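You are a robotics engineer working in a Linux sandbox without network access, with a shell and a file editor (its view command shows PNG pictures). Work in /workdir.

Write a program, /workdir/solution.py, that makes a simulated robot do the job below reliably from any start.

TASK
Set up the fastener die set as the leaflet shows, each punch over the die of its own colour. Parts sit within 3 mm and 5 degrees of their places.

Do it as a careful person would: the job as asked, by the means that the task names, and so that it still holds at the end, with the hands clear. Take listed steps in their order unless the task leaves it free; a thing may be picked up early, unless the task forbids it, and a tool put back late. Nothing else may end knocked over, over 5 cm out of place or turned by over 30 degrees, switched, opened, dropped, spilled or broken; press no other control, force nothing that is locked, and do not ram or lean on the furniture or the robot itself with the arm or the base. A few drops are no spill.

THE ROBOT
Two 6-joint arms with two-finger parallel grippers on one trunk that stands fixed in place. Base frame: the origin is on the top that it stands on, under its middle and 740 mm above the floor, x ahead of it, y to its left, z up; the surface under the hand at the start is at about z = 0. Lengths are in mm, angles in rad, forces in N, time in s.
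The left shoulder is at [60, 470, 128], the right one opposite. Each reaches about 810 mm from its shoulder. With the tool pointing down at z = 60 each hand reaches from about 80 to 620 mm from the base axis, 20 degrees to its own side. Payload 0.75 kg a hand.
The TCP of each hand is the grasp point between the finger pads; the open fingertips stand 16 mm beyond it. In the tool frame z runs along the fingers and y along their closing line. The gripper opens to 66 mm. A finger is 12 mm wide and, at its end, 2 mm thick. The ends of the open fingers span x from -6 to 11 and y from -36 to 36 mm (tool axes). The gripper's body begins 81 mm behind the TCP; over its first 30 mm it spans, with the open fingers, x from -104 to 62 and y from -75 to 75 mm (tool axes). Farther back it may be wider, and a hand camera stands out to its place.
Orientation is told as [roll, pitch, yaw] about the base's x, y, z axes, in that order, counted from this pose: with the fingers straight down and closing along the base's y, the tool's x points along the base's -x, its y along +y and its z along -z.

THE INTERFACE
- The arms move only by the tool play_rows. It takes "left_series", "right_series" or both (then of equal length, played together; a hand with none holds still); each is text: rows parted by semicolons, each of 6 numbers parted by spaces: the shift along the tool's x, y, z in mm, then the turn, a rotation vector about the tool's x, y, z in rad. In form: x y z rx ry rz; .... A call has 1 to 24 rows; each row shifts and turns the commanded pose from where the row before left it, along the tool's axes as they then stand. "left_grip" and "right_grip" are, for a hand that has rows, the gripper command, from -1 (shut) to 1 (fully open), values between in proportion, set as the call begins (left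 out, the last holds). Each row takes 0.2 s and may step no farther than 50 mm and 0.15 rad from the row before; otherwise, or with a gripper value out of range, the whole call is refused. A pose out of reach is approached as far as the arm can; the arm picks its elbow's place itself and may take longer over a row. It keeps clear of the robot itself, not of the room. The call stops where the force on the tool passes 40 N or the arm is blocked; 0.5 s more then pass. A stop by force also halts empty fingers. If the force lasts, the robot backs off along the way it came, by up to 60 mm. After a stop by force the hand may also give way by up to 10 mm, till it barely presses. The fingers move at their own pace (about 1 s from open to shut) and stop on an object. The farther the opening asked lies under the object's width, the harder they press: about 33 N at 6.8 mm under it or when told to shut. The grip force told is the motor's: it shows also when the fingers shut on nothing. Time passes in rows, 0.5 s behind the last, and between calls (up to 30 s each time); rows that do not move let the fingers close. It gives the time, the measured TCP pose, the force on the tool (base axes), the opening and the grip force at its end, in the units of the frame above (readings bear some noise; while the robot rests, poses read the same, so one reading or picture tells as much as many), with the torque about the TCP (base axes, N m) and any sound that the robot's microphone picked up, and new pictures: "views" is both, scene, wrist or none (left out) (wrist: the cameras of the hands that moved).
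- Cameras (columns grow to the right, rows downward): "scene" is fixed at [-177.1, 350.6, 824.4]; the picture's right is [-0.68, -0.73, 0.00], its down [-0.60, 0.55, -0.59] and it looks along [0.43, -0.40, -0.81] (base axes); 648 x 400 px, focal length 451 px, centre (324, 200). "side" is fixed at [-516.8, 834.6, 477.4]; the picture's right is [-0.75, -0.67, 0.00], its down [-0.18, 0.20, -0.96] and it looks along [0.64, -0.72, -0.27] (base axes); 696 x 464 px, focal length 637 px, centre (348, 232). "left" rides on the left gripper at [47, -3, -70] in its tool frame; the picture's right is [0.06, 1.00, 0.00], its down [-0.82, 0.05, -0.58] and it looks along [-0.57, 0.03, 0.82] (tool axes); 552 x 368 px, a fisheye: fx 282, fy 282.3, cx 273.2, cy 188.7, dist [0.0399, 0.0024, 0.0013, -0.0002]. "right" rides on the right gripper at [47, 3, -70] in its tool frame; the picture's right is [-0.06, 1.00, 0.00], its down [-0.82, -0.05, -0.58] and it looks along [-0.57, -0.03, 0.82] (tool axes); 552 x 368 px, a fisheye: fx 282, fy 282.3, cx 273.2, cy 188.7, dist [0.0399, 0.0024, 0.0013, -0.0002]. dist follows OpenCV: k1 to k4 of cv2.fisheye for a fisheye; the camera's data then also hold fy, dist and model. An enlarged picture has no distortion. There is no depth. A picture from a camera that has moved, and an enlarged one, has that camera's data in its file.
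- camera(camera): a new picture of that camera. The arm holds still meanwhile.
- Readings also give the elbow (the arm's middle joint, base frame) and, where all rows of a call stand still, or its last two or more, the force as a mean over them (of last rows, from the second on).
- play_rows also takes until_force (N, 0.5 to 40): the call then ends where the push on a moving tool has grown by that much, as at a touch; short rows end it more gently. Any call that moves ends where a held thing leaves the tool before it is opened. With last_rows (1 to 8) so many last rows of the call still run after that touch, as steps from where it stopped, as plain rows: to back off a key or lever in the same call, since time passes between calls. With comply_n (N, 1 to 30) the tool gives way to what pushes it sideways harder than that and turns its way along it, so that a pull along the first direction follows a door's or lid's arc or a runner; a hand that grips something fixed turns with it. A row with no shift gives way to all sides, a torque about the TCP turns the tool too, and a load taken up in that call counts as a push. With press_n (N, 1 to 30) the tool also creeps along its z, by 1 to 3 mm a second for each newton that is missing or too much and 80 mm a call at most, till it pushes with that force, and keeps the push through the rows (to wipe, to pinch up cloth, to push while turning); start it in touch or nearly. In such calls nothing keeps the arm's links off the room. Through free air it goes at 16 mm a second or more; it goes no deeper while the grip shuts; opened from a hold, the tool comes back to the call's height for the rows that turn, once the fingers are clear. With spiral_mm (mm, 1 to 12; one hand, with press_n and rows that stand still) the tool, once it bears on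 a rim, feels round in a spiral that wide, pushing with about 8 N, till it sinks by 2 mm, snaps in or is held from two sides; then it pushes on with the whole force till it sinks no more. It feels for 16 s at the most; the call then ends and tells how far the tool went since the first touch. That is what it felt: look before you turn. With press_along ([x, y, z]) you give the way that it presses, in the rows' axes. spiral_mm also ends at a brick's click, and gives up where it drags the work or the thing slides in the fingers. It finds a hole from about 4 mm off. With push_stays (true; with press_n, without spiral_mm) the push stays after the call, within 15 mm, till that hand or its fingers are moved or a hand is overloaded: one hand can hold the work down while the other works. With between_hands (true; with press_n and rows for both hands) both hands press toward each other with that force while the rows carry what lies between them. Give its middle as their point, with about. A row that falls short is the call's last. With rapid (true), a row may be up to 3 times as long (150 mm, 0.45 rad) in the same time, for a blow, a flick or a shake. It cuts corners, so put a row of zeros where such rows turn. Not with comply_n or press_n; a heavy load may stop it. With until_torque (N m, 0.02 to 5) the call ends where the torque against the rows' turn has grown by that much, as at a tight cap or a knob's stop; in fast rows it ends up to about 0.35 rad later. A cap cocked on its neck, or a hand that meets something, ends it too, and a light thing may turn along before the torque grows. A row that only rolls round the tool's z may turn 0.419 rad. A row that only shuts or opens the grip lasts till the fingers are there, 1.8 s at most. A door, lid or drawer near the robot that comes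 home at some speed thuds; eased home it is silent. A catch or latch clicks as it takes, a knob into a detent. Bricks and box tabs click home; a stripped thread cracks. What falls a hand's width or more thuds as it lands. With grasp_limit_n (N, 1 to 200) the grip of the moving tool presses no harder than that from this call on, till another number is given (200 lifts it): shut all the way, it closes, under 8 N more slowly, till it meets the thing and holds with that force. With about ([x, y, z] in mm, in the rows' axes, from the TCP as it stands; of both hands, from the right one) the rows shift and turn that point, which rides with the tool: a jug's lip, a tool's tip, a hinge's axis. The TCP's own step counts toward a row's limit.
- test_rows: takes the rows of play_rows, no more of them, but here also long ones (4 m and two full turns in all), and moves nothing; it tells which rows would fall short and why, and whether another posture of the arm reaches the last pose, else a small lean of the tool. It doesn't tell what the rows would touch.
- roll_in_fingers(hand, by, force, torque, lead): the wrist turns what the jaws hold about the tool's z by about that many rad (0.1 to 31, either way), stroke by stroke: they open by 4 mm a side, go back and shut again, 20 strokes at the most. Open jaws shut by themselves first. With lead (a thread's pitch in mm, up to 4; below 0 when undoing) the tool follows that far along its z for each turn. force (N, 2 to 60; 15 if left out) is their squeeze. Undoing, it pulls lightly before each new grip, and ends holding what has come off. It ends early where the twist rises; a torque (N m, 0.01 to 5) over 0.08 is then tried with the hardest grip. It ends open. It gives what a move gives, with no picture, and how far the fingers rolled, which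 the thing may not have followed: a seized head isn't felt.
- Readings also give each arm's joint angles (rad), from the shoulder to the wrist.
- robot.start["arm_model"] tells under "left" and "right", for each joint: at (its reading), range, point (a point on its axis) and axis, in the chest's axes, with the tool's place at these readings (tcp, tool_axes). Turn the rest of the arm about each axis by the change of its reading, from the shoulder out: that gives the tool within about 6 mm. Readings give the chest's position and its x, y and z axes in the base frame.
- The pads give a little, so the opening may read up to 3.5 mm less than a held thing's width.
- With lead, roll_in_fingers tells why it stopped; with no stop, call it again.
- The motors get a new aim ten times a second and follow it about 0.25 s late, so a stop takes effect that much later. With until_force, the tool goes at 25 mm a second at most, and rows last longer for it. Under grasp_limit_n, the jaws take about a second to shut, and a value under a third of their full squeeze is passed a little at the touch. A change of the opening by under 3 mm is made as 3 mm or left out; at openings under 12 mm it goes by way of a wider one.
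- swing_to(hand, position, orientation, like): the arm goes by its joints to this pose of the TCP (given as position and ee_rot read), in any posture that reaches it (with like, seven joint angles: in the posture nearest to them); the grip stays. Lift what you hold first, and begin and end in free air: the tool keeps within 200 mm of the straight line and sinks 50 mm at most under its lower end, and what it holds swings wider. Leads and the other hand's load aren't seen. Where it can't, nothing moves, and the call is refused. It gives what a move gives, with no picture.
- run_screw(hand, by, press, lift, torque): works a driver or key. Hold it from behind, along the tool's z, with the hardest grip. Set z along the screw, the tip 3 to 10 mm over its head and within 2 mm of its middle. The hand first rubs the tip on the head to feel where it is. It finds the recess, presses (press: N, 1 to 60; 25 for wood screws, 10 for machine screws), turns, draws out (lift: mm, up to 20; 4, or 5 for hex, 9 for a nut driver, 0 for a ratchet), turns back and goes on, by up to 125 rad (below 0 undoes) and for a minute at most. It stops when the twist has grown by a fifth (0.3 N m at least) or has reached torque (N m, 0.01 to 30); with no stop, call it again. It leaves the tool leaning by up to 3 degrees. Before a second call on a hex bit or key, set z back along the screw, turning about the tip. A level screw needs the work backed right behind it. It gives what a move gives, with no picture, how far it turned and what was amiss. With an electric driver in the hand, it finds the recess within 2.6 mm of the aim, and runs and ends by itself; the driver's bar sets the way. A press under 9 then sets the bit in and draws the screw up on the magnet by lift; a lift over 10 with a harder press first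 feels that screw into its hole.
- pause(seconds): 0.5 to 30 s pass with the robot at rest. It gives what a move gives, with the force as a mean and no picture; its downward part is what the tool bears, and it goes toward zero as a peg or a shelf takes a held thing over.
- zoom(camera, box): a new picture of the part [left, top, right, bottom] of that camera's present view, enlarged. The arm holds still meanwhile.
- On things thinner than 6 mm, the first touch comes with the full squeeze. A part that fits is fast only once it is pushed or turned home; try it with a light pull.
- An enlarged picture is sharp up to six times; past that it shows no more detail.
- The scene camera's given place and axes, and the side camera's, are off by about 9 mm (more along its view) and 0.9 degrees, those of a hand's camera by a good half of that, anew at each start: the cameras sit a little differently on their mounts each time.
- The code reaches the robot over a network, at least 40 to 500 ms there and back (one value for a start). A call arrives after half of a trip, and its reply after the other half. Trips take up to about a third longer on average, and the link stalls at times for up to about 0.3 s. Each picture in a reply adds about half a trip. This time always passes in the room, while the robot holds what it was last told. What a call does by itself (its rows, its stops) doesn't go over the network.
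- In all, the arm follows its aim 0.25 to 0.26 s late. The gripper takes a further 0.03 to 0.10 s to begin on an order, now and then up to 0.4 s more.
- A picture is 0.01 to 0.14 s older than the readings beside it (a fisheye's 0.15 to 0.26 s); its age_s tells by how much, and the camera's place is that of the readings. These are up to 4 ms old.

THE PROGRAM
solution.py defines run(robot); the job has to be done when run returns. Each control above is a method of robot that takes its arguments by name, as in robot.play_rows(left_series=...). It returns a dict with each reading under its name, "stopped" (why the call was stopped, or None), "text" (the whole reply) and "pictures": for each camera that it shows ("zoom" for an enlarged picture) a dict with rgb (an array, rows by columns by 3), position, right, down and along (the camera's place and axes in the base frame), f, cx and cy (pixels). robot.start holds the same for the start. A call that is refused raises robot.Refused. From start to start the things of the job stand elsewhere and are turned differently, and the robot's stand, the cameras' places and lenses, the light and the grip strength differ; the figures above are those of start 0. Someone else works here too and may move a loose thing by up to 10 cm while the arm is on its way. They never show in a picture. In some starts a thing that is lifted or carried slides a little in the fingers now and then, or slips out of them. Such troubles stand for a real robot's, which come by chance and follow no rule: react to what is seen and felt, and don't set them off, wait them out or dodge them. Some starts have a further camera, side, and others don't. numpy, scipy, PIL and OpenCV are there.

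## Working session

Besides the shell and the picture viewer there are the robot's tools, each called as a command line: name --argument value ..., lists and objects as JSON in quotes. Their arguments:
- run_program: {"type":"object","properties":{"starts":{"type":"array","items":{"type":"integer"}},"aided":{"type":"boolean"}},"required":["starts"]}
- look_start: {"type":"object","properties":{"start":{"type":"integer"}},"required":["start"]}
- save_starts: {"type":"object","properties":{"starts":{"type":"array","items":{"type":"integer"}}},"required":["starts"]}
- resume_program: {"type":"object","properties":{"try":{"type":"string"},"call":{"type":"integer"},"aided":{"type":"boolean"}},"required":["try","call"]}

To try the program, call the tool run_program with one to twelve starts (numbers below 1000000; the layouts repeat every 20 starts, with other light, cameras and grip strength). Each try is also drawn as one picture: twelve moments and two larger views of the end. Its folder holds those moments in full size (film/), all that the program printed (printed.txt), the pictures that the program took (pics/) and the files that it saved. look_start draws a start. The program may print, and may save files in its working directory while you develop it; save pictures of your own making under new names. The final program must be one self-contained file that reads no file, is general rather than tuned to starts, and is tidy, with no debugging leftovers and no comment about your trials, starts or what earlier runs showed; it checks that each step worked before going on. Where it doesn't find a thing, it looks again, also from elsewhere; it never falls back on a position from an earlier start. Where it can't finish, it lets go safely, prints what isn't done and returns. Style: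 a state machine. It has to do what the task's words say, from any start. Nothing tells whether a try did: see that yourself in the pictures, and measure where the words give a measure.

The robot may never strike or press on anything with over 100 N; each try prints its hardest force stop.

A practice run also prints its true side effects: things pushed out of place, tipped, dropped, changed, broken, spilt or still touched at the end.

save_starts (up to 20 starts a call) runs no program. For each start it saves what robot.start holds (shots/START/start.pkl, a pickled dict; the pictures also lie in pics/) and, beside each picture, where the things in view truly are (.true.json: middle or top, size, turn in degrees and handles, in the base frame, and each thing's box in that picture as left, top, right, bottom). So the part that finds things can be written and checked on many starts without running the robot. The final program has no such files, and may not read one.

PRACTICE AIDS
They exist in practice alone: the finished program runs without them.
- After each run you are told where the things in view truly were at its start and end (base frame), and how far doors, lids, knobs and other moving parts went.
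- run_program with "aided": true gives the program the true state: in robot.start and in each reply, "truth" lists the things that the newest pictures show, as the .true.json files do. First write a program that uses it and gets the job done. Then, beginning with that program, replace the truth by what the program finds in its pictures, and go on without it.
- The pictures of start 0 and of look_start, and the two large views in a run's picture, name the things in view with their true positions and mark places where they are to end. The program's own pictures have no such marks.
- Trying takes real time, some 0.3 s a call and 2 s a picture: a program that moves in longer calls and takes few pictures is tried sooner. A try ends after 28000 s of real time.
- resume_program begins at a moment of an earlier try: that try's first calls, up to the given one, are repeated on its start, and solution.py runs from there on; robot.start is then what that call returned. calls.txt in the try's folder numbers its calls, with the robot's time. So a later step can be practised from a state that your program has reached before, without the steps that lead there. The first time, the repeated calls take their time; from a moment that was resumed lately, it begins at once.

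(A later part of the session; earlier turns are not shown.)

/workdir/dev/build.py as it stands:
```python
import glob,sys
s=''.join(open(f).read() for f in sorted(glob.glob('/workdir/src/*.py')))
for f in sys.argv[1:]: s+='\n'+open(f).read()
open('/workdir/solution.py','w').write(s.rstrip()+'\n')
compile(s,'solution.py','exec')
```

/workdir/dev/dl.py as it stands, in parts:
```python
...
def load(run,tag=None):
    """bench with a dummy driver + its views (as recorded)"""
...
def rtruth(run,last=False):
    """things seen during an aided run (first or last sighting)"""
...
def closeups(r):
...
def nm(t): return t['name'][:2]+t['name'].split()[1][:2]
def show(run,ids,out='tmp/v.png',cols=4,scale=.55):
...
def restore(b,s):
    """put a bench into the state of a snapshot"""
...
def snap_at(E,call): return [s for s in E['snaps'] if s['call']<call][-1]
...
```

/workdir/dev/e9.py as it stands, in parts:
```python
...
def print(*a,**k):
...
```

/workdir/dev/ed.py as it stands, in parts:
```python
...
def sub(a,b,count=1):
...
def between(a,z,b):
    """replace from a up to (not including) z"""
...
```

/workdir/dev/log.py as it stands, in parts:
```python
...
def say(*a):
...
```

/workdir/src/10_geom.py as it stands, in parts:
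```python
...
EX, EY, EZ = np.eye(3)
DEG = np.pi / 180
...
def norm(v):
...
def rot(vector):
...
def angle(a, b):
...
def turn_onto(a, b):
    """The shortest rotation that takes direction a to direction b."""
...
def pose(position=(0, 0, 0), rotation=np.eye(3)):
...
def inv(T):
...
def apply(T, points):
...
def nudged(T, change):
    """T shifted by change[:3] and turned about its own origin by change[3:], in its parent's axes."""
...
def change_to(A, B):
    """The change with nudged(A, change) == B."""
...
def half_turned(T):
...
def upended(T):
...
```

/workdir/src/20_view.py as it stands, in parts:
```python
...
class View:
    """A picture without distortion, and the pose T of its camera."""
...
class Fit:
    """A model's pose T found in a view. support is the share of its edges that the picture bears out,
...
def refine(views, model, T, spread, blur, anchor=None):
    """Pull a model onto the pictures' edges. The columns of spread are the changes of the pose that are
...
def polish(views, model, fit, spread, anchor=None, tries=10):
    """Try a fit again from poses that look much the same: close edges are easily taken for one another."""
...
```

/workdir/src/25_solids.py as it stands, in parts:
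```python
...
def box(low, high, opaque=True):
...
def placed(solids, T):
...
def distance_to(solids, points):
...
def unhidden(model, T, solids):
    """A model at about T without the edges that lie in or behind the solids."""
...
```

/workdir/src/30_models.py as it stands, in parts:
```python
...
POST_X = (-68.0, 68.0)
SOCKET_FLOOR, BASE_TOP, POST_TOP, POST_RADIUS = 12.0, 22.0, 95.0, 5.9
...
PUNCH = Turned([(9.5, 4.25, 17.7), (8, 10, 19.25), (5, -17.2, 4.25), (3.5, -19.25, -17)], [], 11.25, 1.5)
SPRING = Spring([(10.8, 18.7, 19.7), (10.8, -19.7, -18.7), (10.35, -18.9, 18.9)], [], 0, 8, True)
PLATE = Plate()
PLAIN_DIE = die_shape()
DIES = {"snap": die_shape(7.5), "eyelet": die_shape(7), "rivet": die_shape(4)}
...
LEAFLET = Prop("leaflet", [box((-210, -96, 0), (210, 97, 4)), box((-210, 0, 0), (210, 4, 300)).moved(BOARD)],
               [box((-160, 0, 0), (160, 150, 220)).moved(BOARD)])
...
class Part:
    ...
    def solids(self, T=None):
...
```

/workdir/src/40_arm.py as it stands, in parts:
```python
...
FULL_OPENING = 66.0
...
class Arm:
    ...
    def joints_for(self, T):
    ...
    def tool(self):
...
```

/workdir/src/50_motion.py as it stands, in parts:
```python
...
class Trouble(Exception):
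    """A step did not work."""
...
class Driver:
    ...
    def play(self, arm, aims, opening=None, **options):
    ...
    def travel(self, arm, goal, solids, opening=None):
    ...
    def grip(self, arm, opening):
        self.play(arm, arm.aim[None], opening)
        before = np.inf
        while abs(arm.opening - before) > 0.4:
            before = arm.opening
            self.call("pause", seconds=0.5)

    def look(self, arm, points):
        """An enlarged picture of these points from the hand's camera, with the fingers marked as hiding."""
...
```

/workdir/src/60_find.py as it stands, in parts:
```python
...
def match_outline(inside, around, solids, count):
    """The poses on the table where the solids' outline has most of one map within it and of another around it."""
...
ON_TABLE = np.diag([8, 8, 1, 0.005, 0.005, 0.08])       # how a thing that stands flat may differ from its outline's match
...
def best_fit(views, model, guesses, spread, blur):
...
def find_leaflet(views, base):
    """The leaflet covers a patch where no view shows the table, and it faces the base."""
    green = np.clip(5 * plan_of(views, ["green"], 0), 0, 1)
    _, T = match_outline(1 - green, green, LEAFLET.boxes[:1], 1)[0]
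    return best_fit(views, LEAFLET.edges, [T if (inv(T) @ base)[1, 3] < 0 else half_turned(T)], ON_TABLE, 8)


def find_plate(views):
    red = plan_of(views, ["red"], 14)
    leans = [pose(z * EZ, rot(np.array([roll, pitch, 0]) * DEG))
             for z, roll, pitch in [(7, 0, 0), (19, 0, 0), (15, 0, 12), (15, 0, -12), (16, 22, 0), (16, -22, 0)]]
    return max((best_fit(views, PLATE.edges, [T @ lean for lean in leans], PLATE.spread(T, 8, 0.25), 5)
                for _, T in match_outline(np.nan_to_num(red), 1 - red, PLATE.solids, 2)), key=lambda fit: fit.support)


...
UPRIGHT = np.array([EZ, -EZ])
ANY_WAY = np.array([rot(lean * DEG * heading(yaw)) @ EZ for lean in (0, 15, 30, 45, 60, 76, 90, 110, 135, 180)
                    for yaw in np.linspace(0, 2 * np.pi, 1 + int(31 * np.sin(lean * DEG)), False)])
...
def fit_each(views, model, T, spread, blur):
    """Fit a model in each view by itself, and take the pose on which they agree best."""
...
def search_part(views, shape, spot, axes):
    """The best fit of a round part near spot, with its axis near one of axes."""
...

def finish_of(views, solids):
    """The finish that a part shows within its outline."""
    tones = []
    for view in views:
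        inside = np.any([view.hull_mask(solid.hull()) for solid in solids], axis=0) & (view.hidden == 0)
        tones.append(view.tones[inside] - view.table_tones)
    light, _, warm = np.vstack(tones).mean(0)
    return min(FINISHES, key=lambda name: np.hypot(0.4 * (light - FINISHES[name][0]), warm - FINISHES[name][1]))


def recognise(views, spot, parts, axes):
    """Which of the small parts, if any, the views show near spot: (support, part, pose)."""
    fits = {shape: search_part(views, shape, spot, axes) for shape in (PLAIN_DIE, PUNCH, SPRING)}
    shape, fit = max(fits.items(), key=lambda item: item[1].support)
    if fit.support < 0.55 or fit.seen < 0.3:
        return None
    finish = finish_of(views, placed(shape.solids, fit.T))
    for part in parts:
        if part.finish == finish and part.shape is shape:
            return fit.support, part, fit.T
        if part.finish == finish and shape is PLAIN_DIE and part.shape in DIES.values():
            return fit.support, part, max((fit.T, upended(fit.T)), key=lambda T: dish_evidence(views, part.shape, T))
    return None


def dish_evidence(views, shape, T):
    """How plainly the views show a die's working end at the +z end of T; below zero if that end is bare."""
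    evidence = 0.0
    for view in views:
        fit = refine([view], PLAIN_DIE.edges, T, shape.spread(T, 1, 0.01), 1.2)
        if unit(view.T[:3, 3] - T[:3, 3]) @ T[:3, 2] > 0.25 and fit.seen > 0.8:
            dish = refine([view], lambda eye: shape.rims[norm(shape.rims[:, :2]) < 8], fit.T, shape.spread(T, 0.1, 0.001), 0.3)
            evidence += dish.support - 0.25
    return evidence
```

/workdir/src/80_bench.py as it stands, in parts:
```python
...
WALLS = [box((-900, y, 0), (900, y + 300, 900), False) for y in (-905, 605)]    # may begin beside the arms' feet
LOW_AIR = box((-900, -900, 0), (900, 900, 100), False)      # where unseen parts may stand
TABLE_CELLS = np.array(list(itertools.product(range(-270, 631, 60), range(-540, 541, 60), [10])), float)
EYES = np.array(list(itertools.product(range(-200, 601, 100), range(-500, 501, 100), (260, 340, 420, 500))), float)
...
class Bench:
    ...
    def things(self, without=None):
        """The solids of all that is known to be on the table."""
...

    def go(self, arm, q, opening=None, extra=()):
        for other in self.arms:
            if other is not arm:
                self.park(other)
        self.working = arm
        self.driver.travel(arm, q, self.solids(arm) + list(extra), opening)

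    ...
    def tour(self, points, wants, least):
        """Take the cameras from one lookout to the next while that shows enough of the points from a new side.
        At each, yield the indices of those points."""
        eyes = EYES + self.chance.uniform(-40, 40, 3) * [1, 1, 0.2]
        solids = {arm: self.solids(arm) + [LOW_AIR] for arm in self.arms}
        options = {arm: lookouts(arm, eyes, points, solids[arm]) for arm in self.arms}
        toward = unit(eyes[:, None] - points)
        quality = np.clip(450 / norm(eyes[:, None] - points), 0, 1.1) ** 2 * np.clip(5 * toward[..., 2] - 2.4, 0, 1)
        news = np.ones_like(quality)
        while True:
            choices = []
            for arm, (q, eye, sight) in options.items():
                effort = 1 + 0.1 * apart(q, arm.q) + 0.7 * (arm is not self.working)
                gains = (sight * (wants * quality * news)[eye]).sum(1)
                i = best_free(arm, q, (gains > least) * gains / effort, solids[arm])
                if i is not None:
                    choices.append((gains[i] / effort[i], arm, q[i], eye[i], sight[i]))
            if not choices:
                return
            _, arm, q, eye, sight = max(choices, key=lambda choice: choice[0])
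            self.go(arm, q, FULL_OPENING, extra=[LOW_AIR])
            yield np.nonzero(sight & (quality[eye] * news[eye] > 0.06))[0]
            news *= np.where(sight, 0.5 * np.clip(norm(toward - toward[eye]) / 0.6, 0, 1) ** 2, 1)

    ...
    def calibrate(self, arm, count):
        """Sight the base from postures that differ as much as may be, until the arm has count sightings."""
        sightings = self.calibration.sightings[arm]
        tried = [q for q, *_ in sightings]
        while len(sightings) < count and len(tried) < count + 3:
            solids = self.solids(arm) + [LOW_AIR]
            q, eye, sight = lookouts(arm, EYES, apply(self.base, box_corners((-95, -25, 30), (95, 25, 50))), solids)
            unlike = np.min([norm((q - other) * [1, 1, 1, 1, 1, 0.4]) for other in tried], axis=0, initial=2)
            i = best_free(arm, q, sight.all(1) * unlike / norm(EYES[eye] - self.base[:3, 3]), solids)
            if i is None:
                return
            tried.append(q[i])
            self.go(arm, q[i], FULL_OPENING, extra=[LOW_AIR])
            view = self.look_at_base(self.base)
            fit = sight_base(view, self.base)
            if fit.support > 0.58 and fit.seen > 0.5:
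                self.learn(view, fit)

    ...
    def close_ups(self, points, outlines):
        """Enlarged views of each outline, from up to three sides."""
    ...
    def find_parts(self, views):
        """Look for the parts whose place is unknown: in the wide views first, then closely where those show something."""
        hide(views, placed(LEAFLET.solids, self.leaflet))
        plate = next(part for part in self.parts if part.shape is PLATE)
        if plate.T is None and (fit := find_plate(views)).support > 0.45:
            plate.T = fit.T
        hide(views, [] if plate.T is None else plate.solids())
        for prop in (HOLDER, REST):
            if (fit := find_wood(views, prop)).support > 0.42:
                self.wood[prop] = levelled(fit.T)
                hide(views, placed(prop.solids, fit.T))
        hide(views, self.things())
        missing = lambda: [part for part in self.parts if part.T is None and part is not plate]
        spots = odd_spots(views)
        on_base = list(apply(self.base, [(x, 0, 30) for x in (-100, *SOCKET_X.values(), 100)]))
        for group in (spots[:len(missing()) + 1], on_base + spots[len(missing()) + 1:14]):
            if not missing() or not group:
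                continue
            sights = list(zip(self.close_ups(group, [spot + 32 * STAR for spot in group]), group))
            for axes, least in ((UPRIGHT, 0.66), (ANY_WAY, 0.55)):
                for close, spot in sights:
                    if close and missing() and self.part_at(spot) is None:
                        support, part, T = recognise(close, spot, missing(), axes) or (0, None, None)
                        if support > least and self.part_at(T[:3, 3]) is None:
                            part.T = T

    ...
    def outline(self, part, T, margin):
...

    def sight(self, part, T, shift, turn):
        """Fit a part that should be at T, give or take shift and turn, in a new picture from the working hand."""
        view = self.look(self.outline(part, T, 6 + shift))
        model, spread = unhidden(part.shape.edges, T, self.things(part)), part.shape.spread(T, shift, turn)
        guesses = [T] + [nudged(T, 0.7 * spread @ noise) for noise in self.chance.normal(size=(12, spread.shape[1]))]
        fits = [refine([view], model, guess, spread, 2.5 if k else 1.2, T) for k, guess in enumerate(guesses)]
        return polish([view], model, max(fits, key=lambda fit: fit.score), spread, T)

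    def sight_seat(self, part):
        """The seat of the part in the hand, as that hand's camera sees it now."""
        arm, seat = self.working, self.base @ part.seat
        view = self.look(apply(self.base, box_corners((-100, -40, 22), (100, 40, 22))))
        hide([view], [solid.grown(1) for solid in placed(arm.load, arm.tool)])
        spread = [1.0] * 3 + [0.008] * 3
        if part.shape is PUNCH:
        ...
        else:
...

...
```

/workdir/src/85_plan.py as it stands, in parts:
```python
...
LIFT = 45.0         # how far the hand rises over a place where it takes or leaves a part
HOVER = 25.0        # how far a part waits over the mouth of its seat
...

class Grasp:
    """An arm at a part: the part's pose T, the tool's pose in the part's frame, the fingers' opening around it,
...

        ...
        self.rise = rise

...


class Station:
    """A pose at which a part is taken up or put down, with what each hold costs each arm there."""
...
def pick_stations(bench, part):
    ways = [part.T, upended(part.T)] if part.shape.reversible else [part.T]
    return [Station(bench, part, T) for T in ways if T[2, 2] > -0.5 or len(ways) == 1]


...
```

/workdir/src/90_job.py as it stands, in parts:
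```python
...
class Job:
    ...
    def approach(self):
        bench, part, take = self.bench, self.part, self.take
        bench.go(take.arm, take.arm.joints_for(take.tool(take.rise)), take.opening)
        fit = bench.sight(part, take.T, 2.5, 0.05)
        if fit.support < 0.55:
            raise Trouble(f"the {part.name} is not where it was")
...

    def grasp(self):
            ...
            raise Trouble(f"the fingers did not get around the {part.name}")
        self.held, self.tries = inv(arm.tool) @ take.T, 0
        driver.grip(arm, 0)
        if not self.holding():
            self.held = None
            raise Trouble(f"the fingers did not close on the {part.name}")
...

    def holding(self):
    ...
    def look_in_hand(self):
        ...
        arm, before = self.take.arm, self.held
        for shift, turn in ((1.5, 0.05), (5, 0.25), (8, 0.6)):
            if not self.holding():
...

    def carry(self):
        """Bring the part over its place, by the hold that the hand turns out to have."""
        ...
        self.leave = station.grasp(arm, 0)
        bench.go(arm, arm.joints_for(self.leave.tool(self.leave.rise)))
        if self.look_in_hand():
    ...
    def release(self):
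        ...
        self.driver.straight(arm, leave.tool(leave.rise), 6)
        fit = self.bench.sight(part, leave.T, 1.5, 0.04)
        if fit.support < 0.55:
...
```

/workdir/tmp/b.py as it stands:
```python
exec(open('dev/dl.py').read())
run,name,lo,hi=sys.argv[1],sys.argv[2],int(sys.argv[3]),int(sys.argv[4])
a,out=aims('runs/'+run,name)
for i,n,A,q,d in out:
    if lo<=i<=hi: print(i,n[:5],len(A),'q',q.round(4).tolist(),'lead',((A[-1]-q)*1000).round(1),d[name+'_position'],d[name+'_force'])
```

```bash
cd /workdir && python - <<'EOF'
exec(open('dev/ed.py').read())
# grip
sub('''        self.play(arm, arm.aim[None], opening)
''','''        """The row moves by a hair, so that it ends at once: the wrist is steadier in a pause than in a row."""
        self.play(arm, arm.aim[None] + [2e-4, 0, 0, 0, 0, 0], opening)
''')
# leaflet
between('''    _, T = match_outline(1 - green, green, LEAFLET.boxes[:1], 1)[0]''','''def find_plate''','''    fits = [(score, best_fit(views, LEAFLET.edges, [T if (inv(T) @ base)[1, 3] < 0 else half_turned(T)], ON_TABLE, 8))
            for score, T in match_outline(1 - green, green, LEAFLET.boxes[:1], 3)]
    return max(fits, key=lambda item: item[0] + item[1].score)[1]


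''')
between('''    fits = {shape: search_part(''','''def dish_evidence''','''    found = []
    for shape in (PLAIN_DIE, PUNCH, SPRING):
        fit = search_part(views, shape, spot, axes)
        if fit.support > 0.55 and fit.seen > 0.3:
            finish = finish_of(views, placed(shape.solids, fit.T))
            found += [(fit, shape, finish)] * ((finish == "blue") == (shape is SPRING))
    fit, shape, finish = max(found, key=lambda item: item[0].support, default=(None, None, None))
    for part in parts:
        if part.finish == finish and part.shape is shape:
            return fit.support, part, fit.T
        if part.finish == finish and shape is PLAIN_DIE and part.shape in DIES.values():
            return fit.support, part, max((fit.T, upended(fit.T)), key=lambda T: dish_evidence(views, part.shape, T))
    return None


''')
# plate close-ups
sub('''        if plate.T is None and (fit := find_plate(views)).support > 0.45:
            plate.T = fit.T
''','''        if plate.T is None and (fit := find_plate(views)).support > 0.3:
            close = self.close_ups([fit.T[:3, 3]], [self.outline(plate, fit.T, 15)])[0]
            if close and (fit := search_plate(close, fit.T)).support > 0.55:
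                plate.T = fit.T
''')
sub('''def finish_of(''','''def search_plate(views, T):
    """The best fit of the plate near T, however it leans."""
    guesses = [T @ pose(rotation=rot(np.array([roll, pitch, 0]) * DEG)) for roll in range(-20, 21, 10) for pitch in (-5, 0, 5)]
    fit = max((fit_each(views, PLATE.edges, guess, PLATE.spread(T, 4, 0.1), 3) for guess in guesses), key=lambda fit: fit.support)
    for blur in (1.5, 1):
        fit = fit_each(views, PLATE.edges, fit.T, PLATE.spread(T, 1, 0.02), blur)
    return fit


def finish_of(''')
between('''    def sight(self, part, T, shift, turn):''','''    def sight_seat''','''    def sight(self, part, T, spread, tries=12):
        """Fit a part that should be at T, give or take spread, in a new picture from the working hand."""
        view = self.look(self.outline(part, T, 6 + spread.max()))
        model = unhidden(part.shape.edges, T, self.things(part))
        guesses = [T] + [nudged(T, 0.8 * spread @ noise) for noise in self.chance.normal(size=(tries, spread.shape[1]))]
        fits = [refine([view], model, guess, spread, 2.5 if k else 1.2, T) for k, guess in enumerate(guesses)]
        return polish([view], model, max(fits, key=lambda fit: fit.score), spread, T)

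''')
sub('''        self.driver.travel(arm, q, self.solids(arm) + list(extra), opening)''','''        self.driver.travel(arm, q, self.solids(arm) + [air], opening)''')
sub('''    def go(self, arm, q, opening=None, extra=()):''','''    def go(self, arm, q, opening=FULL_OPENING, air=LOW_AIR):''')
sub('''self.go(arm, q, FULL_OPENING, extra=[LOW_AIR])''','''self.go(arm, q)''')
sub('''self.go(arm, q[i], FULL_OPENING, extra=[LOW_AIR])''','''self.go(arm, q[i])''')
sub('''LOW_AIR = box((-900, -900, 0), (900, 900, 100), False)      # where unseen parts may stand
''','''LOW_AIR = box((-900, -900, 0), (900, 900, 100), False)      # where things may stand that have not been seen yet
LOWEST_AIR = box((-900, -900, 0), (900, 900, 36), False)    # where a part may stand that has been moved since
''')
sub('''    return [Station(bench, part, T) for T in ways if T[2, 2] > -0.5 or len(ways) == 1]''','''    on_post = distance_to(part.solids(), apply(bench.base, [(x, 0, z) for x in POST_X for z in range(25, 96, 5)])).min() < 0
    rise = max(LIFT, on_post * (POST_TOP + HOVER + part.shape.half_height - part.T[2, 3]))
    return [Station(bench, part, T, rise) for T in ways if T[2, 2] > -0.5 or len(ways) == 1]''')
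# job
sub('''        bench.go(take.arm, take.arm.joints_for(take.tool(take.rise)), take.opening)
        fit = bench.sight(part, take.T, 2.5, 0.05)
''','''        bench.go(take.arm, take.arm.joints_for(take.tool(take.rise)), take.opening, LOWEST_AIR)
        fit = bench.sight(part, take.T, part.shape.spread(take.T, 2.5, 0.015 if abs(take.T[2, 2]) > 0.999 else 0.06))
''')
between('''        self.held, self.tries = inv(arm.tool) @ take.T, 0''','''        if not self.holding():''','''        driver.grip(arm, 0)
        self.held, self.tries = squared(inv(arm.tool) @ take.T), 0
''')
between('''        for shift, turn in ((1.5, 0.05), (5, 0.25), (8, 0.6)):''','''    def carry''','''        best = Fit(arm.tool @ before, 0.45)
        for shift, turn, tries in ((1.5, 0.04, 12), (5, 0.2, 30), (9, 0.6, 80)):
            if not self.holding():
                raise Trouble(f"the {self.part.name} has slipped out of the fingers")
            if best.support < 0.75:
                spread = np.kron(np.eye(2), arm.tool[:3, :3]) * [shift, 0.8, shift, 0.015, turn, 0.015]
                fit = self.bench.sight(self.part, arm.tool @ before, spread, tries)
                best = fit if fit.support > best.support + 0.06 and fit.seen > 0.3 else best
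        self.held = inv(arm.tool) @ best.T
        arm.load = self.part.solids(self.held)
        return norm(change_to(before, self.held) * np.repeat([1, 40], 3)) > 3

''')
sub('''        bench.go(arm, arm.joints_for(self.leave.tool(self.leave.rise)))''','''        bench.go(arm, arm.joints_for(self.leave.tool(self.leave.rise)), None, LOWEST_AIR)''')
sub('''self.bench.sight(part, leave.T, 1.5, 0.04)''','''self.bench.sight(part, leave.T, part.shape.spread(leave.T, 1.5, 0.04))''')
sub('''class Grasp:''','''def squared(held):
    """A part's pose in the tool's frame, once the pads have pressed it square and to the middle."""
    return pose(held[:3, 3] * [1, 0, 1], turn_onto(held[:3, 1], EY) @ held[:3, :3])


class Grasp:''')
EOF
grep -n "def look_in_hand" -A20 src/90_job.py; cat > tmp/f.py <<'EOF'
exec(open('dev/dl.py').read())
for run in sys.argv[1:]:
    b,C,E=closeups(run); tr=rtruth(run); o=[]; t0=time.time()
    for views,spot in zip(C,E['spots']):
        if not views: continue
        near=min(tr,key=lambda t:norm(t['centre']-spot)); lab=nm(near)+'/%d'%near['tilt'] if norm(near['centre']-spot)<30 else '----'
        r=recognise(views,spot,b.parts,UPRIGHT); w='U'
        if not r or r[0]<.66: r=recognise(views,spot,b.parts,ANY_WAY); w='A'
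        o.append(lab+':'+('none' if r is None else '%s%s %.2f %d'%(w,nm({'name':r[1].name}),r[0],57.3*angle(r[2][:3,2],EZ))))
    print(run[-3:],*o,round(time.time()-t0),sep=' | ')
EOF
python tmp/f.py runs/011_start{226,231,233,234,239}
```

```text
136:    def look_in_hand(self):
137-        """Bring the held part's pose up to date; tell whether it has slid."""
138-        arm, before = self.take.arm, self.held
139-        best = Fit(arm.tool @ before, 0.45)
140-        for shift, turn, tries in ((1.5, 0.04, 12), (5, 0.2, 30), (9, 0.6, 80)):
141-            if not self.holding():
142-                raise Trouble(f"the {self.part.name} has slipped out of the fingers")
143-            if best.support < 0.75:
144-                spread = np.kron(np.eye(2), arm.tool[:3, :3]) * [shift, 0.8, shift, 0.015, turn, 0.015]
145-                fit = self.bench.sight(self.part, arm.tool @ before, spread, tries)
146-                best = fit if fit.support > best.support + 0.06 and fit.seen > 0.3 else best
147-        self.held = inv(arm.tool) @ best.T
148-        arm.load = self.part.solids(self.held)
149-        return norm(change_to(before, self.held) * np.repeat([1, 40], 3)) > 3
150-
151-    def carry(self):
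152-        """Bring the part over its place, by the hold that the hand turns out to have."""
153-        bench, part, arm = self.bench, self.part, self.take.arm
154-        self.look_in_hand()
155-        how = dict(holds=inv(self.held)[None], arms=[arm])
156-        station = seat_station(bench, part, **how) if self.stop is None else Station(bench, part, self.stop.T, **how)
226 | pupl/0:none | disp/0:Ulesp 0.86 179 | ridi/0:Uridi 0.74 0 | eydi/0:Ueydi 0.81 0 | sndi/0:Usndi 0.84 0 | ripu/0:Uripu 0.73 0 | disp/0:Ulesp 0.93 179 | snpu/0:Usnpu 0.80 0 | eypu/0:Ueypu 0.83 0 | eypu/0:none | ----:none | ----:none | ----:none | ----:none | ----:none | ----:none | ----:none | ----:none | ----:none | ----:none | ----:none | eypu/0:Ueypu 0.72 0 | 89
231 | pupl/0:none | ridi/0:Uridi 0.78 0 | eydi/0:Ueydi 0.83 0 | eypu/180:Ueypu 0.69 179 | disp/0:Ulesp 0.90 179 | disp/0:Ulesp 0.92 179 | sndi/0:Usndi 0.81 0 | ripu/0:Uripu 0.84 0 | snpu/0:Usnpu 0.81 0 | ----:none | ----:none | ----:none | ----:none | ----:none | ----:none | ----:none | ----:none | 62
233 | pupl/18:none | disp/0:Ulesp 0.92 179 | disp/0:Ulesp 0.92 0 | ridi/0:Uridi 0.80 0 | eypu/0:Ueypu 0.82 0 | sndi/0:Usndi 0.84 0 | ripu/0:Uripu 0.79 0 | snpu/0:Usnpu 0.78 0 | eydi/0:Ueydi 0.82 0 | ----:none | ----:none | ----:none | ----:none | ----:none | ----:none | 50
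234 | pupl/14:none | disp/0:Ulesp 0.91 0 | ridi/0:Uridi 0.79 0 | eydi/0:Ueydi 0.84 0 | disp/0:Ulesp 0.85 0 | sndi/0:Usndi 0.81 0 | eypu/0:Ueypu 0.82 0 | ripu/0:Uripu 0.76 0 | snpu/0:Usnpu 0.80 0 | snpu/0:none | ----:none | ----:none | ----:none | plre/0:none | ----:none | ----:none | ----:none | ----:none | ----:none | 77
239 | pupl/0:none | ridi/0:Uridi 0.82 0 | eypu/0:Ueypu 0.75 0 | eydi/0:Ueydi 0.79 0 | sndi/0:Usndi 0.82 0 | disp/0:Ulesp 0.90 0 | snpu/0:Usnpu 0.82 0 | disp/0:Ulesp 0.88 179 | ripu/0:Uripu 0.75 0 | plre/0:Usnpu 0.80 0 | ----:none | ----:none | ----:none | ----:none | ----:none | ----:none | ----:none | ----:none | 70
```

```bash
cd /workdir && python - <<'EOF'
exec(open('dev/ed.py').read())
sub("6 + spread.max()","6 + norm(spread.T).max()")
EOF
python dev/build.py dev/log.py dev/e9.py
```

```text
(no output)
```

run_program --starts '[300,302,306,311,315]' --aided true

```text
start 300: the program ran to its end; ended at 918 s after 553 calls; force stops 0; side effects: none; picture: runs/013_start300/film.png
truly, at the start (base frame, mm): snap die middle [342.0, 115.0, 12.0], turned -156.0 degrees; snap punch middle [165.0, -182.0, 19.0], turned -144.0 degrees; eyelet die middle [223.0, 204.0, 12.0], turned -29.0 degrees; eyelet punch middle [180.0, -82.0, 19.0], turned 115.0 degrees; rivet die middle [135.0, 195.0, 12.0], turned 144.0 degrees; rivet punch middle [302.0, -43.0, 19.0], turned -101.0 degrees; die spring middle [429.0, -23.0, 20.0], turned -78.0 degrees; die spring middle [375.0, 33.0, 20.0], turned -158.0 degrees; punch plate middle [290.0, -374.0, 7.0], turned 4.0 degrees; punch holder middle [350.0, -240.0, 17.0], turned -90.0 degrees; plate rest middle [250.0, -270.0, 6.0], turned -90.0 degrees; leaflet middle [579.0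, -61.0, 133.0], turned -86.0 degrees
truly, at the end (base frame, mm): snap die middle [260.0, 24.0, 24.0], turned -24.0 degrees; snap punch middle [259.0, 24.0, 72.0], turned -146.0 degrees; eyelet die middle [260.0, -10.0, 24.0], turned -33.0 degrees; eyelet punch middle [260.0, -10.0, 72.0], turned 27.0 degrees; rivet die middle [260.0, -44.0, 24.0], turned 123.0 degrees; rivet punch middle [260.0, -44.0, 72.0], turned -20.0 degrees; die spring middle [259.0, 58.0, 42.0], turned -56.0 degrees; die spring middle [260.0, -78.0, 42.0], turned -159.0 degrees; punch plate middle [260.0, -10.0, 69.0], turned 90.0 degrees; plate rest middle [250.0, -270.0, 6.0], turned -90.0 degrees; punch holder middle [350.0, -240.0, 17.0], turned -90.0 degrees
APPROACH: the snap die is not where it was
INSERT: the snap die did not slide into its seat
INSERT: the snap die did not slide into its seat
The die set is set up.

start 302: the program ran to its end; ended at 1118 s after 607 calls; force stops 0; side effects: none; picture: runs/013_start302/film.png
truly, at the start (base frame, mm): snap die middle [178.0, 332.0, 12.0], turned 155.0 degrees; snap punch middle [247.0, -407.0, 19.0], turned -100.0 degrees; eyelet die middle [264.0, 220.0, 12.0], turned 161.0 degrees; eyelet punch middle [88.0, 6.0, 16.0], turned -74.0 degrees; rivet die middle [174.0, -51.0, 12.0], turned 119.0 degrees; rivet punch middle [162.0, -118.0, 19.0], turned 117.0 degrees; die spring middle [133.0, 192.0, 20.0], turned -150.0 degrees; die spring middle [60.0, 95.0, 20.0], turned 90.0 degrees; punch plate middle [57.0, -288.0, 16.0], turned 29.0 degrees; leaflet middle [364.0, -62.0, 133.0], turned -91.0 degrees; punch holder middle [200.0, -340.0, 17.0], turned -90.0 degrees; plate rest middle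 [92.0, -312.0, 6.0], turned -89.0 degrees
truly, at the end (base frame, mm): snap die middle [110.0, -76.0, 24.0], turned -77.0 degrees; snap punch middle [110.0, -76.0, 72.0], turned -151.0 degrees; eyelet die middle [110.0, -110.0, 24.0], turned -45.0 degrees; eyelet punch middle [110.0, -110.0, 72.0], turned 147.0 degrees; rivet die middle [110.0, -144.0, 24.0], turned -125.0 degrees; rivet punch middle [110.0, -144.0, 72.0], turned -171.0 degrees; die spring middle [110.0, -178.0, 42.0], turned 84.0 degrees; die spring middle [110.0, -42.0, 42.0], turned 96.0 degrees; punch plate middle [110.0, -110.0, 69.0], turned 90.0 degrees; punch holder middle [200.0, -340.0, 17.0], turned -90.0 degrees; plate rest middle [92.0, -312.0, 6.0], turned -89.0 degrees
RELEASE: the eyelet punch did not stay where it was put
APPROACH: the eyelet punch is not where it was
The die set is set up.

start 306: the program ran to its end; ended at 2882 s after 1473 calls; force stops 0; side effects: unwinder leaflet tipped; unwinder leaflet was pushed out of place; picture: runs/013_start306/film.png
truly, at the start (base frame, mm): snap die middle [152.0, 231.0, 12.0], turned -70.0 degrees; snap punch middle [331.0, -458.0, 19.0], turned 84.0 degrees; eyelet die middle [446.0, -166.0, 12.0], turned 82.0 degrees; eyelet punch middle [246.0, -262.0, 31.0], turned 29.0 degrees; rivet die middle [143.0, -56.0, 12.0], turned 148.0 degrees; rivet punch middle [358.0, -281.0, 19.0], turned 145.0 degrees; die spring middle [229.0, -119.0, 20.0], turned 79.0 degrees; die spring middle [185.0, 56.0, 20.0], turned 160.0 degrees; punch plate middle [232.0, -318.0, 7.0], turned -42.0 degrees; plate rest middle [368.0, -368.0, 6.0], turned -45.0 degrees; punch holder middle [417.0, -276.0, 17.0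], turned -45.0 degrees; leaflet middle [673.0, 305.0, 133.0], turned 135.0 degrees; leaflet middle [385.0, 108.0, 133.0], turned -45.0 degrees; reel cheek middle [693.0, 608.0, 9.0], turned 135.0 degrees
truly, at the end (base frame, mm): snap die middle [167.0, -152.0, 24.0], turned -163.0 degrees; snap punch middle [331.0, -458.0, 19.0], turned 84.0 degrees; eyelet die middle [191.0, -176.0, 24.0], turned 30.0 degrees; eyelet punch middle [246.0, -262.0, 31.0], turned 29.0 degrees; rivet die middle [215.0, -200.0, 24.0], turned 64.0 degrees; rivet punch middle [358.0, -281.0, 19.0], turned 145.0 degrees; die spring middle [239.0, -225.0, 42.0], turned 114.0 degrees; die spring middle [143.0, -129.0, 42.0], turned 174.0 degrees; punch plate middle [152.0, -338.0, 7.0], turned -42.0 degrees; plate rest middle [368.0, -368.0, 6.0], turned -45.0 degrees; punch holder middle [417.0, -276.0, 17.0], turned -45.0 degrees
APPROACH: the punch plate is not where it was
GRASP: the fingers did not get around the punch plate
GRASP: the right arm did not get where it was sent
GRASP: the right arm did not get where it was sent
GRASP: the right arm did not get where it was sent
GRASP: the right arm did not get where it was sent
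SURVEY: the right arm did not get where it was sent
SURVEY: the right arm did not get where it was sent
SURVEY: the right arm did not get where it was sent
SURVEY: the right arm did not get where it was sent
GRASP: the right arm did not get where it was sent
SURVEY: the right arm did not get where it was sent
SURVEY: the right arm did not get where it was sent
SURVEY: the right arm did not get where it was sent
SURVEY: the right arm did not get where it was sent
SURVEY: the right arm did not get where it was sent
SURVEY: the right arm did not get where it was sent
SURVEY: the right arm did not get where it was sent
SURVEY: the right arm did not get where it was sent
SURVEY: the right arm did not get where it was sent
SURVEY: the right arm did not get where it was sent
SURVEY: the leaflet was not found
SURVEY: the leaflet was not found
SURVEY: the leaflet was not found
SURVEY: the leaflet was not found
SURVEY: the right arm did not get where it was sent
SURVEY: the right arm did not get where it was sent
SURVEY: the leaflet was not found
SURVEY: the leaflet was not found
SURVEY: the right arm did not get where it was sent
FINISH: the right arm did not get where it was sent
Not in place: punch plate, snap punch, eyelet punch, rivet punch.

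start 311: the program ran to its end; ended at 1092 s after 676 calls; force stops 0; side effects: punch eyelet is still touched; picture: runs/013_start311/film.png
truly, at the start (base frame, mm): snap die middle [357.0, 96.0, 12.0], turned -8.0 degrees; snap punch middle [476.0, -106.0, 19.0], turned 18.0 degrees; eyelet die middle [218.0, 54.0, 12.0], turned -179.0 degrees; eyelet punch middle [156.0, -132.0, 19.0], turned 143.0 degrees; rivet die middle [450.0, 96.0, 12.0], turned -106.0 degrees; rivet punch middle [430.0, -123.0, 19.0], turned -137.0 degrees; die spring middle [416.0, 12.0, 20.0], turned 131.0 degrees; die spring middle [127.0, 123.0, 20.0], turned 125.0 degrees; punch plate middle [459.0, -279.0, 7.0], turned -91.0 degrees; plate rest middle [211.0, -224.0, 6.0], turned -69.0 degrees; punch holder middle [400.0, -290.0, 17.0], turned -90.0 degrees; leaflet middle [608.0, 61.0, 133.0], turned -88.0 degrees
truly, at the end (base frame, mm): snap die middle [310.0, -26.0, 24.0], turned 138.0 degrees; snap punch middle [311.0, -26.0, 72.0], turned 40.0 degrees; eyelet die middle [310.0, -60.0, 24.0], turned 172.0 degrees; eyelet punch middle [306.0, -469.0, 316.0], turned 146.0 degrees; rivet die middle [310.0, -94.0, 24.0], turned -146.0 degrees; rivet punch middle [430.0, -123.0, 19.0], turned -137.0 degrees; die spring middle [310.0, -128.0, 42.0], turned 137.0 degrees; die spring middle [310.0, 8.0, 42.0], turned 140.0 degrees; punch plate middle [310.0, -60.0, 69.0], turned -90.0 degrees; punch holder middle [400.0, -290.0, 17.0], turned -90.0 degrees; plate rest middle [211.0, -224.0, 6.0], turned -69.0 degrees
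INSERT: the rivet die did not slide into its seat
INSERT: the rivet die did not slide into its seat
INSERT: the rivet die did not slide into its seat
INSERT: the rivet die did not slide into its seat
INSERT: the snap punch did not slide into its seat
CARRY: there is no place to put the eyelet punch down
CARRY: there is no place to put the eyelet punch down
CARRY: there is no place to put the eyelet punch down
CARRY: there is no place to put the eyelet punch down
CARRY: there is no place to put the eyelet punch down
CARRY: there is no place to put the eyelet punch down
CARRY: there is no place to put the eyelet punch down
CARRY: there is no place to put the eyelet punch down
CARRY: there is no place to put the eyelet punch down
CARRY: there is no place to put the eyelet punch down
CARRY: there is no place to put the eyelet punch down
CARRY: there is no place to put the eyelet punch down
CARRY: there is no place to put the eyelet punch down
CARRY: there is no place to put the eyelet punch down
CARRY: there is no place to put the eyelet punch down
CARRY: there is no place to put the eyelet punch down
CARRY: there is no place to put the eyelet punch down
CARRY: there is no place to put the eyelet punch down
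CARRY: there is no place to put the eyelet punch down
CARRY: there is no place to put the eyelet punch down
CARRY: there is no place to put the eyelet punch down
CARRY: there is no place to put the eyelet punch down
CARRY: there is no place to put the eyelet punch down
CARRY: there is no place to put the eyelet punch down
CARRY: there is no place to put the eyelet punch down
Not in place: eyelet punch, rivet punch.

start 315: the program ran to its end; ended at 1471 s after 927 calls; force stops 0; side effects: none; picture: runs/013_start315/film.png
truly, at the start (base frame, mm): snap die middle [206.0, 301.0, 12.0], turned 158.0 degrees; snap punch middle [261.0, -334.0, 9.0], turned -45.0 degrees; eyelet die middle [7.0, 195.0, 12.0], turned 149.0 degrees; eyelet punch middle [215.0, 75.0, 31.0], turned 147.0 degrees; rivet die middle [271.0, -81.0, 12.0], turned 53.0 degrees; rivet punch middle [146.0, -156.0, 19.0], turned -114.0 degrees; die spring middle [259.0, 137.0, 20.0], turned -47.0 degrees; die spring middle [272.0, -6.0, 20.0], turned -172.0 degrees; punch plate middle [201.0, -250.0, 19.0], turned -94.0 degrees; leaflet middle [533.0, -15.0, 133.0], turned -91.0 degrees; punch holder middle [337.0, -197.0, 17.0], turned -98.0 degrees; plate rest middle [201.0, -250.0, 6.0], turned -94.0 degrees
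truly, at the end (base frame, mm): snap die middle [210.0, 74.0, 24.0], turned -77.0 degrees; snap punch middle [210.0, 74.0, 72.0], turned 152.0 degrees; eyelet die middle [210.0, 40.0, 24.0], turned -163.0 degrees; eyelet punch middle [210.0, 40.0, 72.0], turned 130.0 degrees; rivet die middle [210.0, 6.0, 24.0], turned -101.0 degrees; rivet punch middle [210.0, 6.0, 72.0], turned -122.0 degrees; die spring middle [210.0, 108.0, 42.0], turned 45.0 degrees; die spring middle [210.0, -28.0, 42.0], turned 85.0 degrees; punch plate middle [210.0, 40.0, 69.0], turned -90.0 degrees; plate rest middle [201.0, -250.0, 6.0], turned -94.0 degrees; punch holder middle [337.0, -197.0, 17.0], turned -98.0 degrees
APPROACH: the rivet die is not where it was
INSERT: the snap punch did not slide into its seat
INSERT: the snap punch did not slide into its seat
INSERT: the snap punch did not slide into its seat
INSERT: the snap punch did not slide into its seat
RELEASE: the snap punch did not stay where it was put
APPROACH: the snap punch is not where it was
APPROACH: the snap punch is not where it was
APPROACH: the snap punch is not where it was
The die set is set up.
```

```bash
cd /workdir && grep -v learn runs/013_start306/say.txt | grep -A42 "APPROACH: the punch plate" | cut -c1-150
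```

```text
364 !! APPROACH: the punch plate is not where it was
364 == RECOVER punch plate t=721 cpu=34
367   grip 58.0 58.0
368   straight z=150.0 [-0.3 -0.3 -0.6 -0.1  0.  -0.4] F [ 0.4  0.4 -4.5]
368 == SURVEY  t=730 cpu=34
390 == FIND_PARTS  t=762 cpu=35
399   found punch plate [ 151. -338.    6.] 0 snap punch [ 331. -456.   19.] 0 eyelet punch [ 243. -261.   31.] 0 rivet punch [ 355. -279.   19.] 0 ['
399 == CHOOSE  t=780 cpu=39
399   plan punch plate right beta 0 open 52.0 stop None
399 == APPROACH punch plate t=780 cpu=40
402   sight punch plate v134 sup 0.88 seen 0.77 [-0.2  0.8  0.3 -0.   0.1 -0. ]
402 == GRASP punch plate t=787 cpu=40
403   straight z=45.2 [-0.2 -0.1 -1.1 -0.2  0.4  0.2] F [-1.5  1.5  3.3]
403   settle [-0.2 -0.1 -1.1 -0.2  0.4  0.2] F [-1.5  1.5  3.3]
404   straight z=21.2 [ 0.  -0.2 11.3 -0.3  0.4  0.3] F [-0.3  0.7  4.2]
405   straight z=21.2 [-3.  -4.1 14.2 -1.4  0.9  0.2] F [ 2.4  0.3 -0.8]
406   straight z=21.2 [-2.9 -4.1 14.2 -1.4  0.9  0.2] F [ 3.1  0.6 -0.5]
407   straight z=21.2 [-2.9 -4.1 14.2 -1.4  0.9  0.2] F [ 3.   1.4 -0.9]
408   straight z=21.2 [-2.9 -4.1 14.1 -1.4  0.9  0.2] F [ 1.9  0.  -1.7]
409   straight z=21.2 [-2.9 -4.1 14.1 -1.4  0.9  0.2] F [ 1.7  0.7 -0.4]
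410   straight z=21.2 [-4.5 -6.9 16.5 -2.   1.2  0.2] F [ 2.5  1.  -4.2]
411   straight z=21.2 [-4.5 -6.9 16.5 -2.   1.2  0.2] F [ 2.1  0.2 -3.5]
412   straight z=21.2 [-4.5 -6.9 16.5 -2.   1.2  0.2] F [ 1.9  0.8 -4. ]
412   settle [-4.5 -6.9 16.5 -2.   1.2  0.2] F [ 1.9  0.8 -4. ]
412 !! GRASP: the fingers did not get around the punch plate
412 == RECOVER punch plate t=801 cpu=40
415   grip 52.0 52.0
416   straight z=127.7 [ 2.7  4.4 17.6 -1.3  0.4  0.1] F [ 1.7 -0.8 -3.9]
416 == SURVEY  t=810 cpu=40
437 == FIND_PARTS  t=841 cpu=41
446   found punch plate [ 150. -339.    6.] 0 snap punch [ 331. -456.   19.] 0 eyelet punch [ 243. -261.   31.] 0 rivet punch [ 355. -279.   19.] 0 ['
446 == CHOOSE  t=860 cpu=46
446   plan punch plate right beta 5 open 52.0 stop None
446 == APPROACH punch plate t=860 cpu=46
450   sight punch plate v150 sup 0.90 seen 0.82 [ 0.1  0.6  0.4  0.1 -0.1 -0.1]
450 == GRASP punch plate t=874 cpu=46
451 !! GRASP: the right arm did not get where it was sent
451 == RECOVER punch plate t=877 cpu=46
454   grip 52.0 52.0
455   straight z=150.0 [ 1.5  8.  -3.6  0.6  0.7  0.7] F [-0.6  0.  -4.2]
455 == SURVEY  t=885 cpu=46
478 == FIND_PARTS  t=922 cpu=47
487   found punch plate [ 150. -339.    6.] 0 snap punch [ 331. -456.   19.] 0 eyelet punch [ 243. -261.   31.] 0 rivet punch [ 355. -279.   19.] 0 ['
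```

```bash
cd /workdir && python tmp/b.py 013_start306 right 400 420; python - <<'EOF'
import pickle
L=pickle.load(open('/workdir/runs/013_start306/log.pkl','rb'))
for i in (404,405,410): print(i,L[i][2]['stopped'],[k for k in L[i][2] if not k.startswith(('left','right'))]); print([l[:400] for l in L[i][2]['text'].split('\n') if not l.startswith(('left_','right_','chest','t:','truth'))])
print(L[0][2]['arm_model']['right']['range'])
EOF
```

```text
400 play_ 11 q [0.9357, -0.3842, 2.5391, 0.0708, 1.1434, -1.403] lead [  0.5 -23.9   1.5   3.3   8.9  -0.5] [145.8, -331.9, 66.2] [4.5, 4.3, -1.8]
401 pause 1 q [0.936, -0.3856, 2.5397, 0.071, 1.1431, -1.403] lead [  0.3 -22.5   1.    3.1   9.2  -0.5] [145.7, -331.9, 66.3] [5.4, 2.9, -0.3]
403 play_ 5 q [0.9297, -0.3221, 2.5799, 0.0798, 1.044, -1.414] lead [ -7.9 -17.    1.6  -0.8  10.2  -3.3] [145.8, -332.0, 44.5] [-1.5, 1.5, 3.3]
404 play_ 8 q [0.93, -0.2847, 2.5992, 0.079, 0.9889, -1.415] lead [  5.9  20.   23.   -5.1 -52.3   8.8] [146.2, -332.4, 32.9] [-0.3, 0.7, 4.2]
405 play_ 6 q [0.9344, -0.2952, 2.5983, 0.0755, 1.0207, -1.407] lead [  2.8  34.7  31.6  -1.6 -89.8   4.4] [142.9, -336.2, 35.8] [2.4, 0.3, -0.8]
406 play_ 8 q [0.9342, -0.2951, 2.5983, 0.0752, 1.0206, -1.407] lead [-10.6  38.2  38.3   4.  -94.6  -6.9] [143.0, -336.2, 35.8] [3.1, 0.6, -0.5]
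407 play_ 8 q [0.9342, -0.2951, 2.5983, 0.0752, 1.0206, -1.407] lead [-11.6  41.6  44.9   5.8 -99.5  -7.8] [143.0, -336.2, 35.8] [3.0, 1.4, -0.9]
408 play_ 8 q [0.9342, -0.2947, 2.5984, 0.0753, 1.0202, -1.407] lead [ -12.5   44.4   51.3    7.3 -104.    -8.5] [143.0, -336.2, 35.7] [1.9, 0.0, -1.7]
409 play_ 8 q [0.9342, -0.2947, 2.5984, 0.0753, 1.0202, -1.407] lead [ -13.3   47.7   57.8    8.7 -108.9   -9.2] [143.0, -336.2, 35.7] [1.7, 0.7, -0.4]
410 play_ 8 q [0.9345, -0.3039, 2.5979, 0.0735, 1.0414, -1.405] lead [ -14.3   60.1   64.8   11.8 -135.   -11.9] [141.2, -338.8, 38.0] [2.5, 1.0, -4.2]
411 play_ 10 q [0.9345, -0.3039, 2.5979, 0.0735, 1.0414, -1.405] lead [ -15.2   63.3   71.3   13.9 -139.9  -13.4] [141.2, -338.8, 38.0] [2.1, 0.2, -3.5]
412 play_ 10 q [0.9345, -0.3039, 2.5979, 0.0735, 1.0414, -1.405] lead [ -16.1   66.6   78.1   16.1 -145.   -15. ] [141.2, -338.8, 38.0] [1.9, 0.8, -4.0]
413 pause 1 q [0.9345, -0.3039, 2.5979, 0.0735, 1.0414, -1.405] lead [ -16.1   66.6   78.1   16.1 -145.   -15. ] [141.2, -338.8, 38.0] [2.3, -0.1, -4.5]
414 play_ 1 q [0.9345, -0.3039, 2.5979, 0.0735, 1.0414, -1.405] lead [ -15.9   66.6   78.1   16.1 -145.   -15. ] [141.2, -338.8, 38.0] [2.0, 0.0, -3.3]
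415 pause 1 q [0.9345, -0.3039, 2.5979, 0.0735, 1.0414, -1.405] lead [ -15.9   66.6   78.1   16.1 -145.   -15. ] [141.2, -338.8, 38.0] [2.0, 0.9, -3.6]
416 play_ 22 q [0.9409, -0.4839, 2.3297, 0.0659, 1.512, -1.391] lead [ -22.5  -14.4  101.8   10.1 -101.3   -8.5] [143.1, -333.7, 145.2] [1.7, -0.8, -3.9]
417 play_ 13 q [1.0742, -0.05, 1.5669, -0.3795, 1.9942, -1.773] lead [-15.9 -35.5 136.9  19.8 -93.8  43.3] [248.5, -263.7, 273.5] [-3.4, -6.2, -4.0]
418 pause 1 q [1.0742, -0.05, 1.5669, -0.3795, 1.9942, -1.773] lead [-15.9 -35.5 136.9  19.8 -93.8  43.3] [248.5, -263.7, 273.5] [-2.6, -6.8, -4.9]
404 None ['stopped', 'text', 't', 'chest position', 'chest axes', 'truth', 'pictures', 'wall', 'cpu']
["right hand out of reach, approached as far as the arm can: row 5 (row 5: the arm would meet the robot's body; short by 3.0 mm and 0.0 rad)", "right joints allow a turn about the tool's z of: [4.363, -1.571]"]
405 None ['stopped', 'text', 't', 'chest position', 'chest axes', 'truth', 'pictures', 'wall', 'cpu']
["right hand out of reach, approached as far as the arm can: row 4 (row 4: the arm would meet the robot's body; short by 4.0 mm and 0.0 rad)", "right joints allow a turn about the tool's z of: [2.967, -0.698]"]
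410 None ['stopped', 'text', 't', 'chest position', 'chest axes', 'truth', 'pictures', 'wall', 'cpu']
["right hand out of reach, approached as far as the arm can: row 2 (row 2: the arm would meet the robot's body; short by 5.0 mm and 0.017 rad)", "right joints allow a turn about the tool's z of: [2.793, -0.524]"]
[[-3.05433, 3.05433], [-1.81514, 1.22173], [0.0, 0.0], [0.03491, 3.10669], [-3.05433, 3.05433], [-1.8326, 2.19911], [-3.05433, 3.05433]]
```

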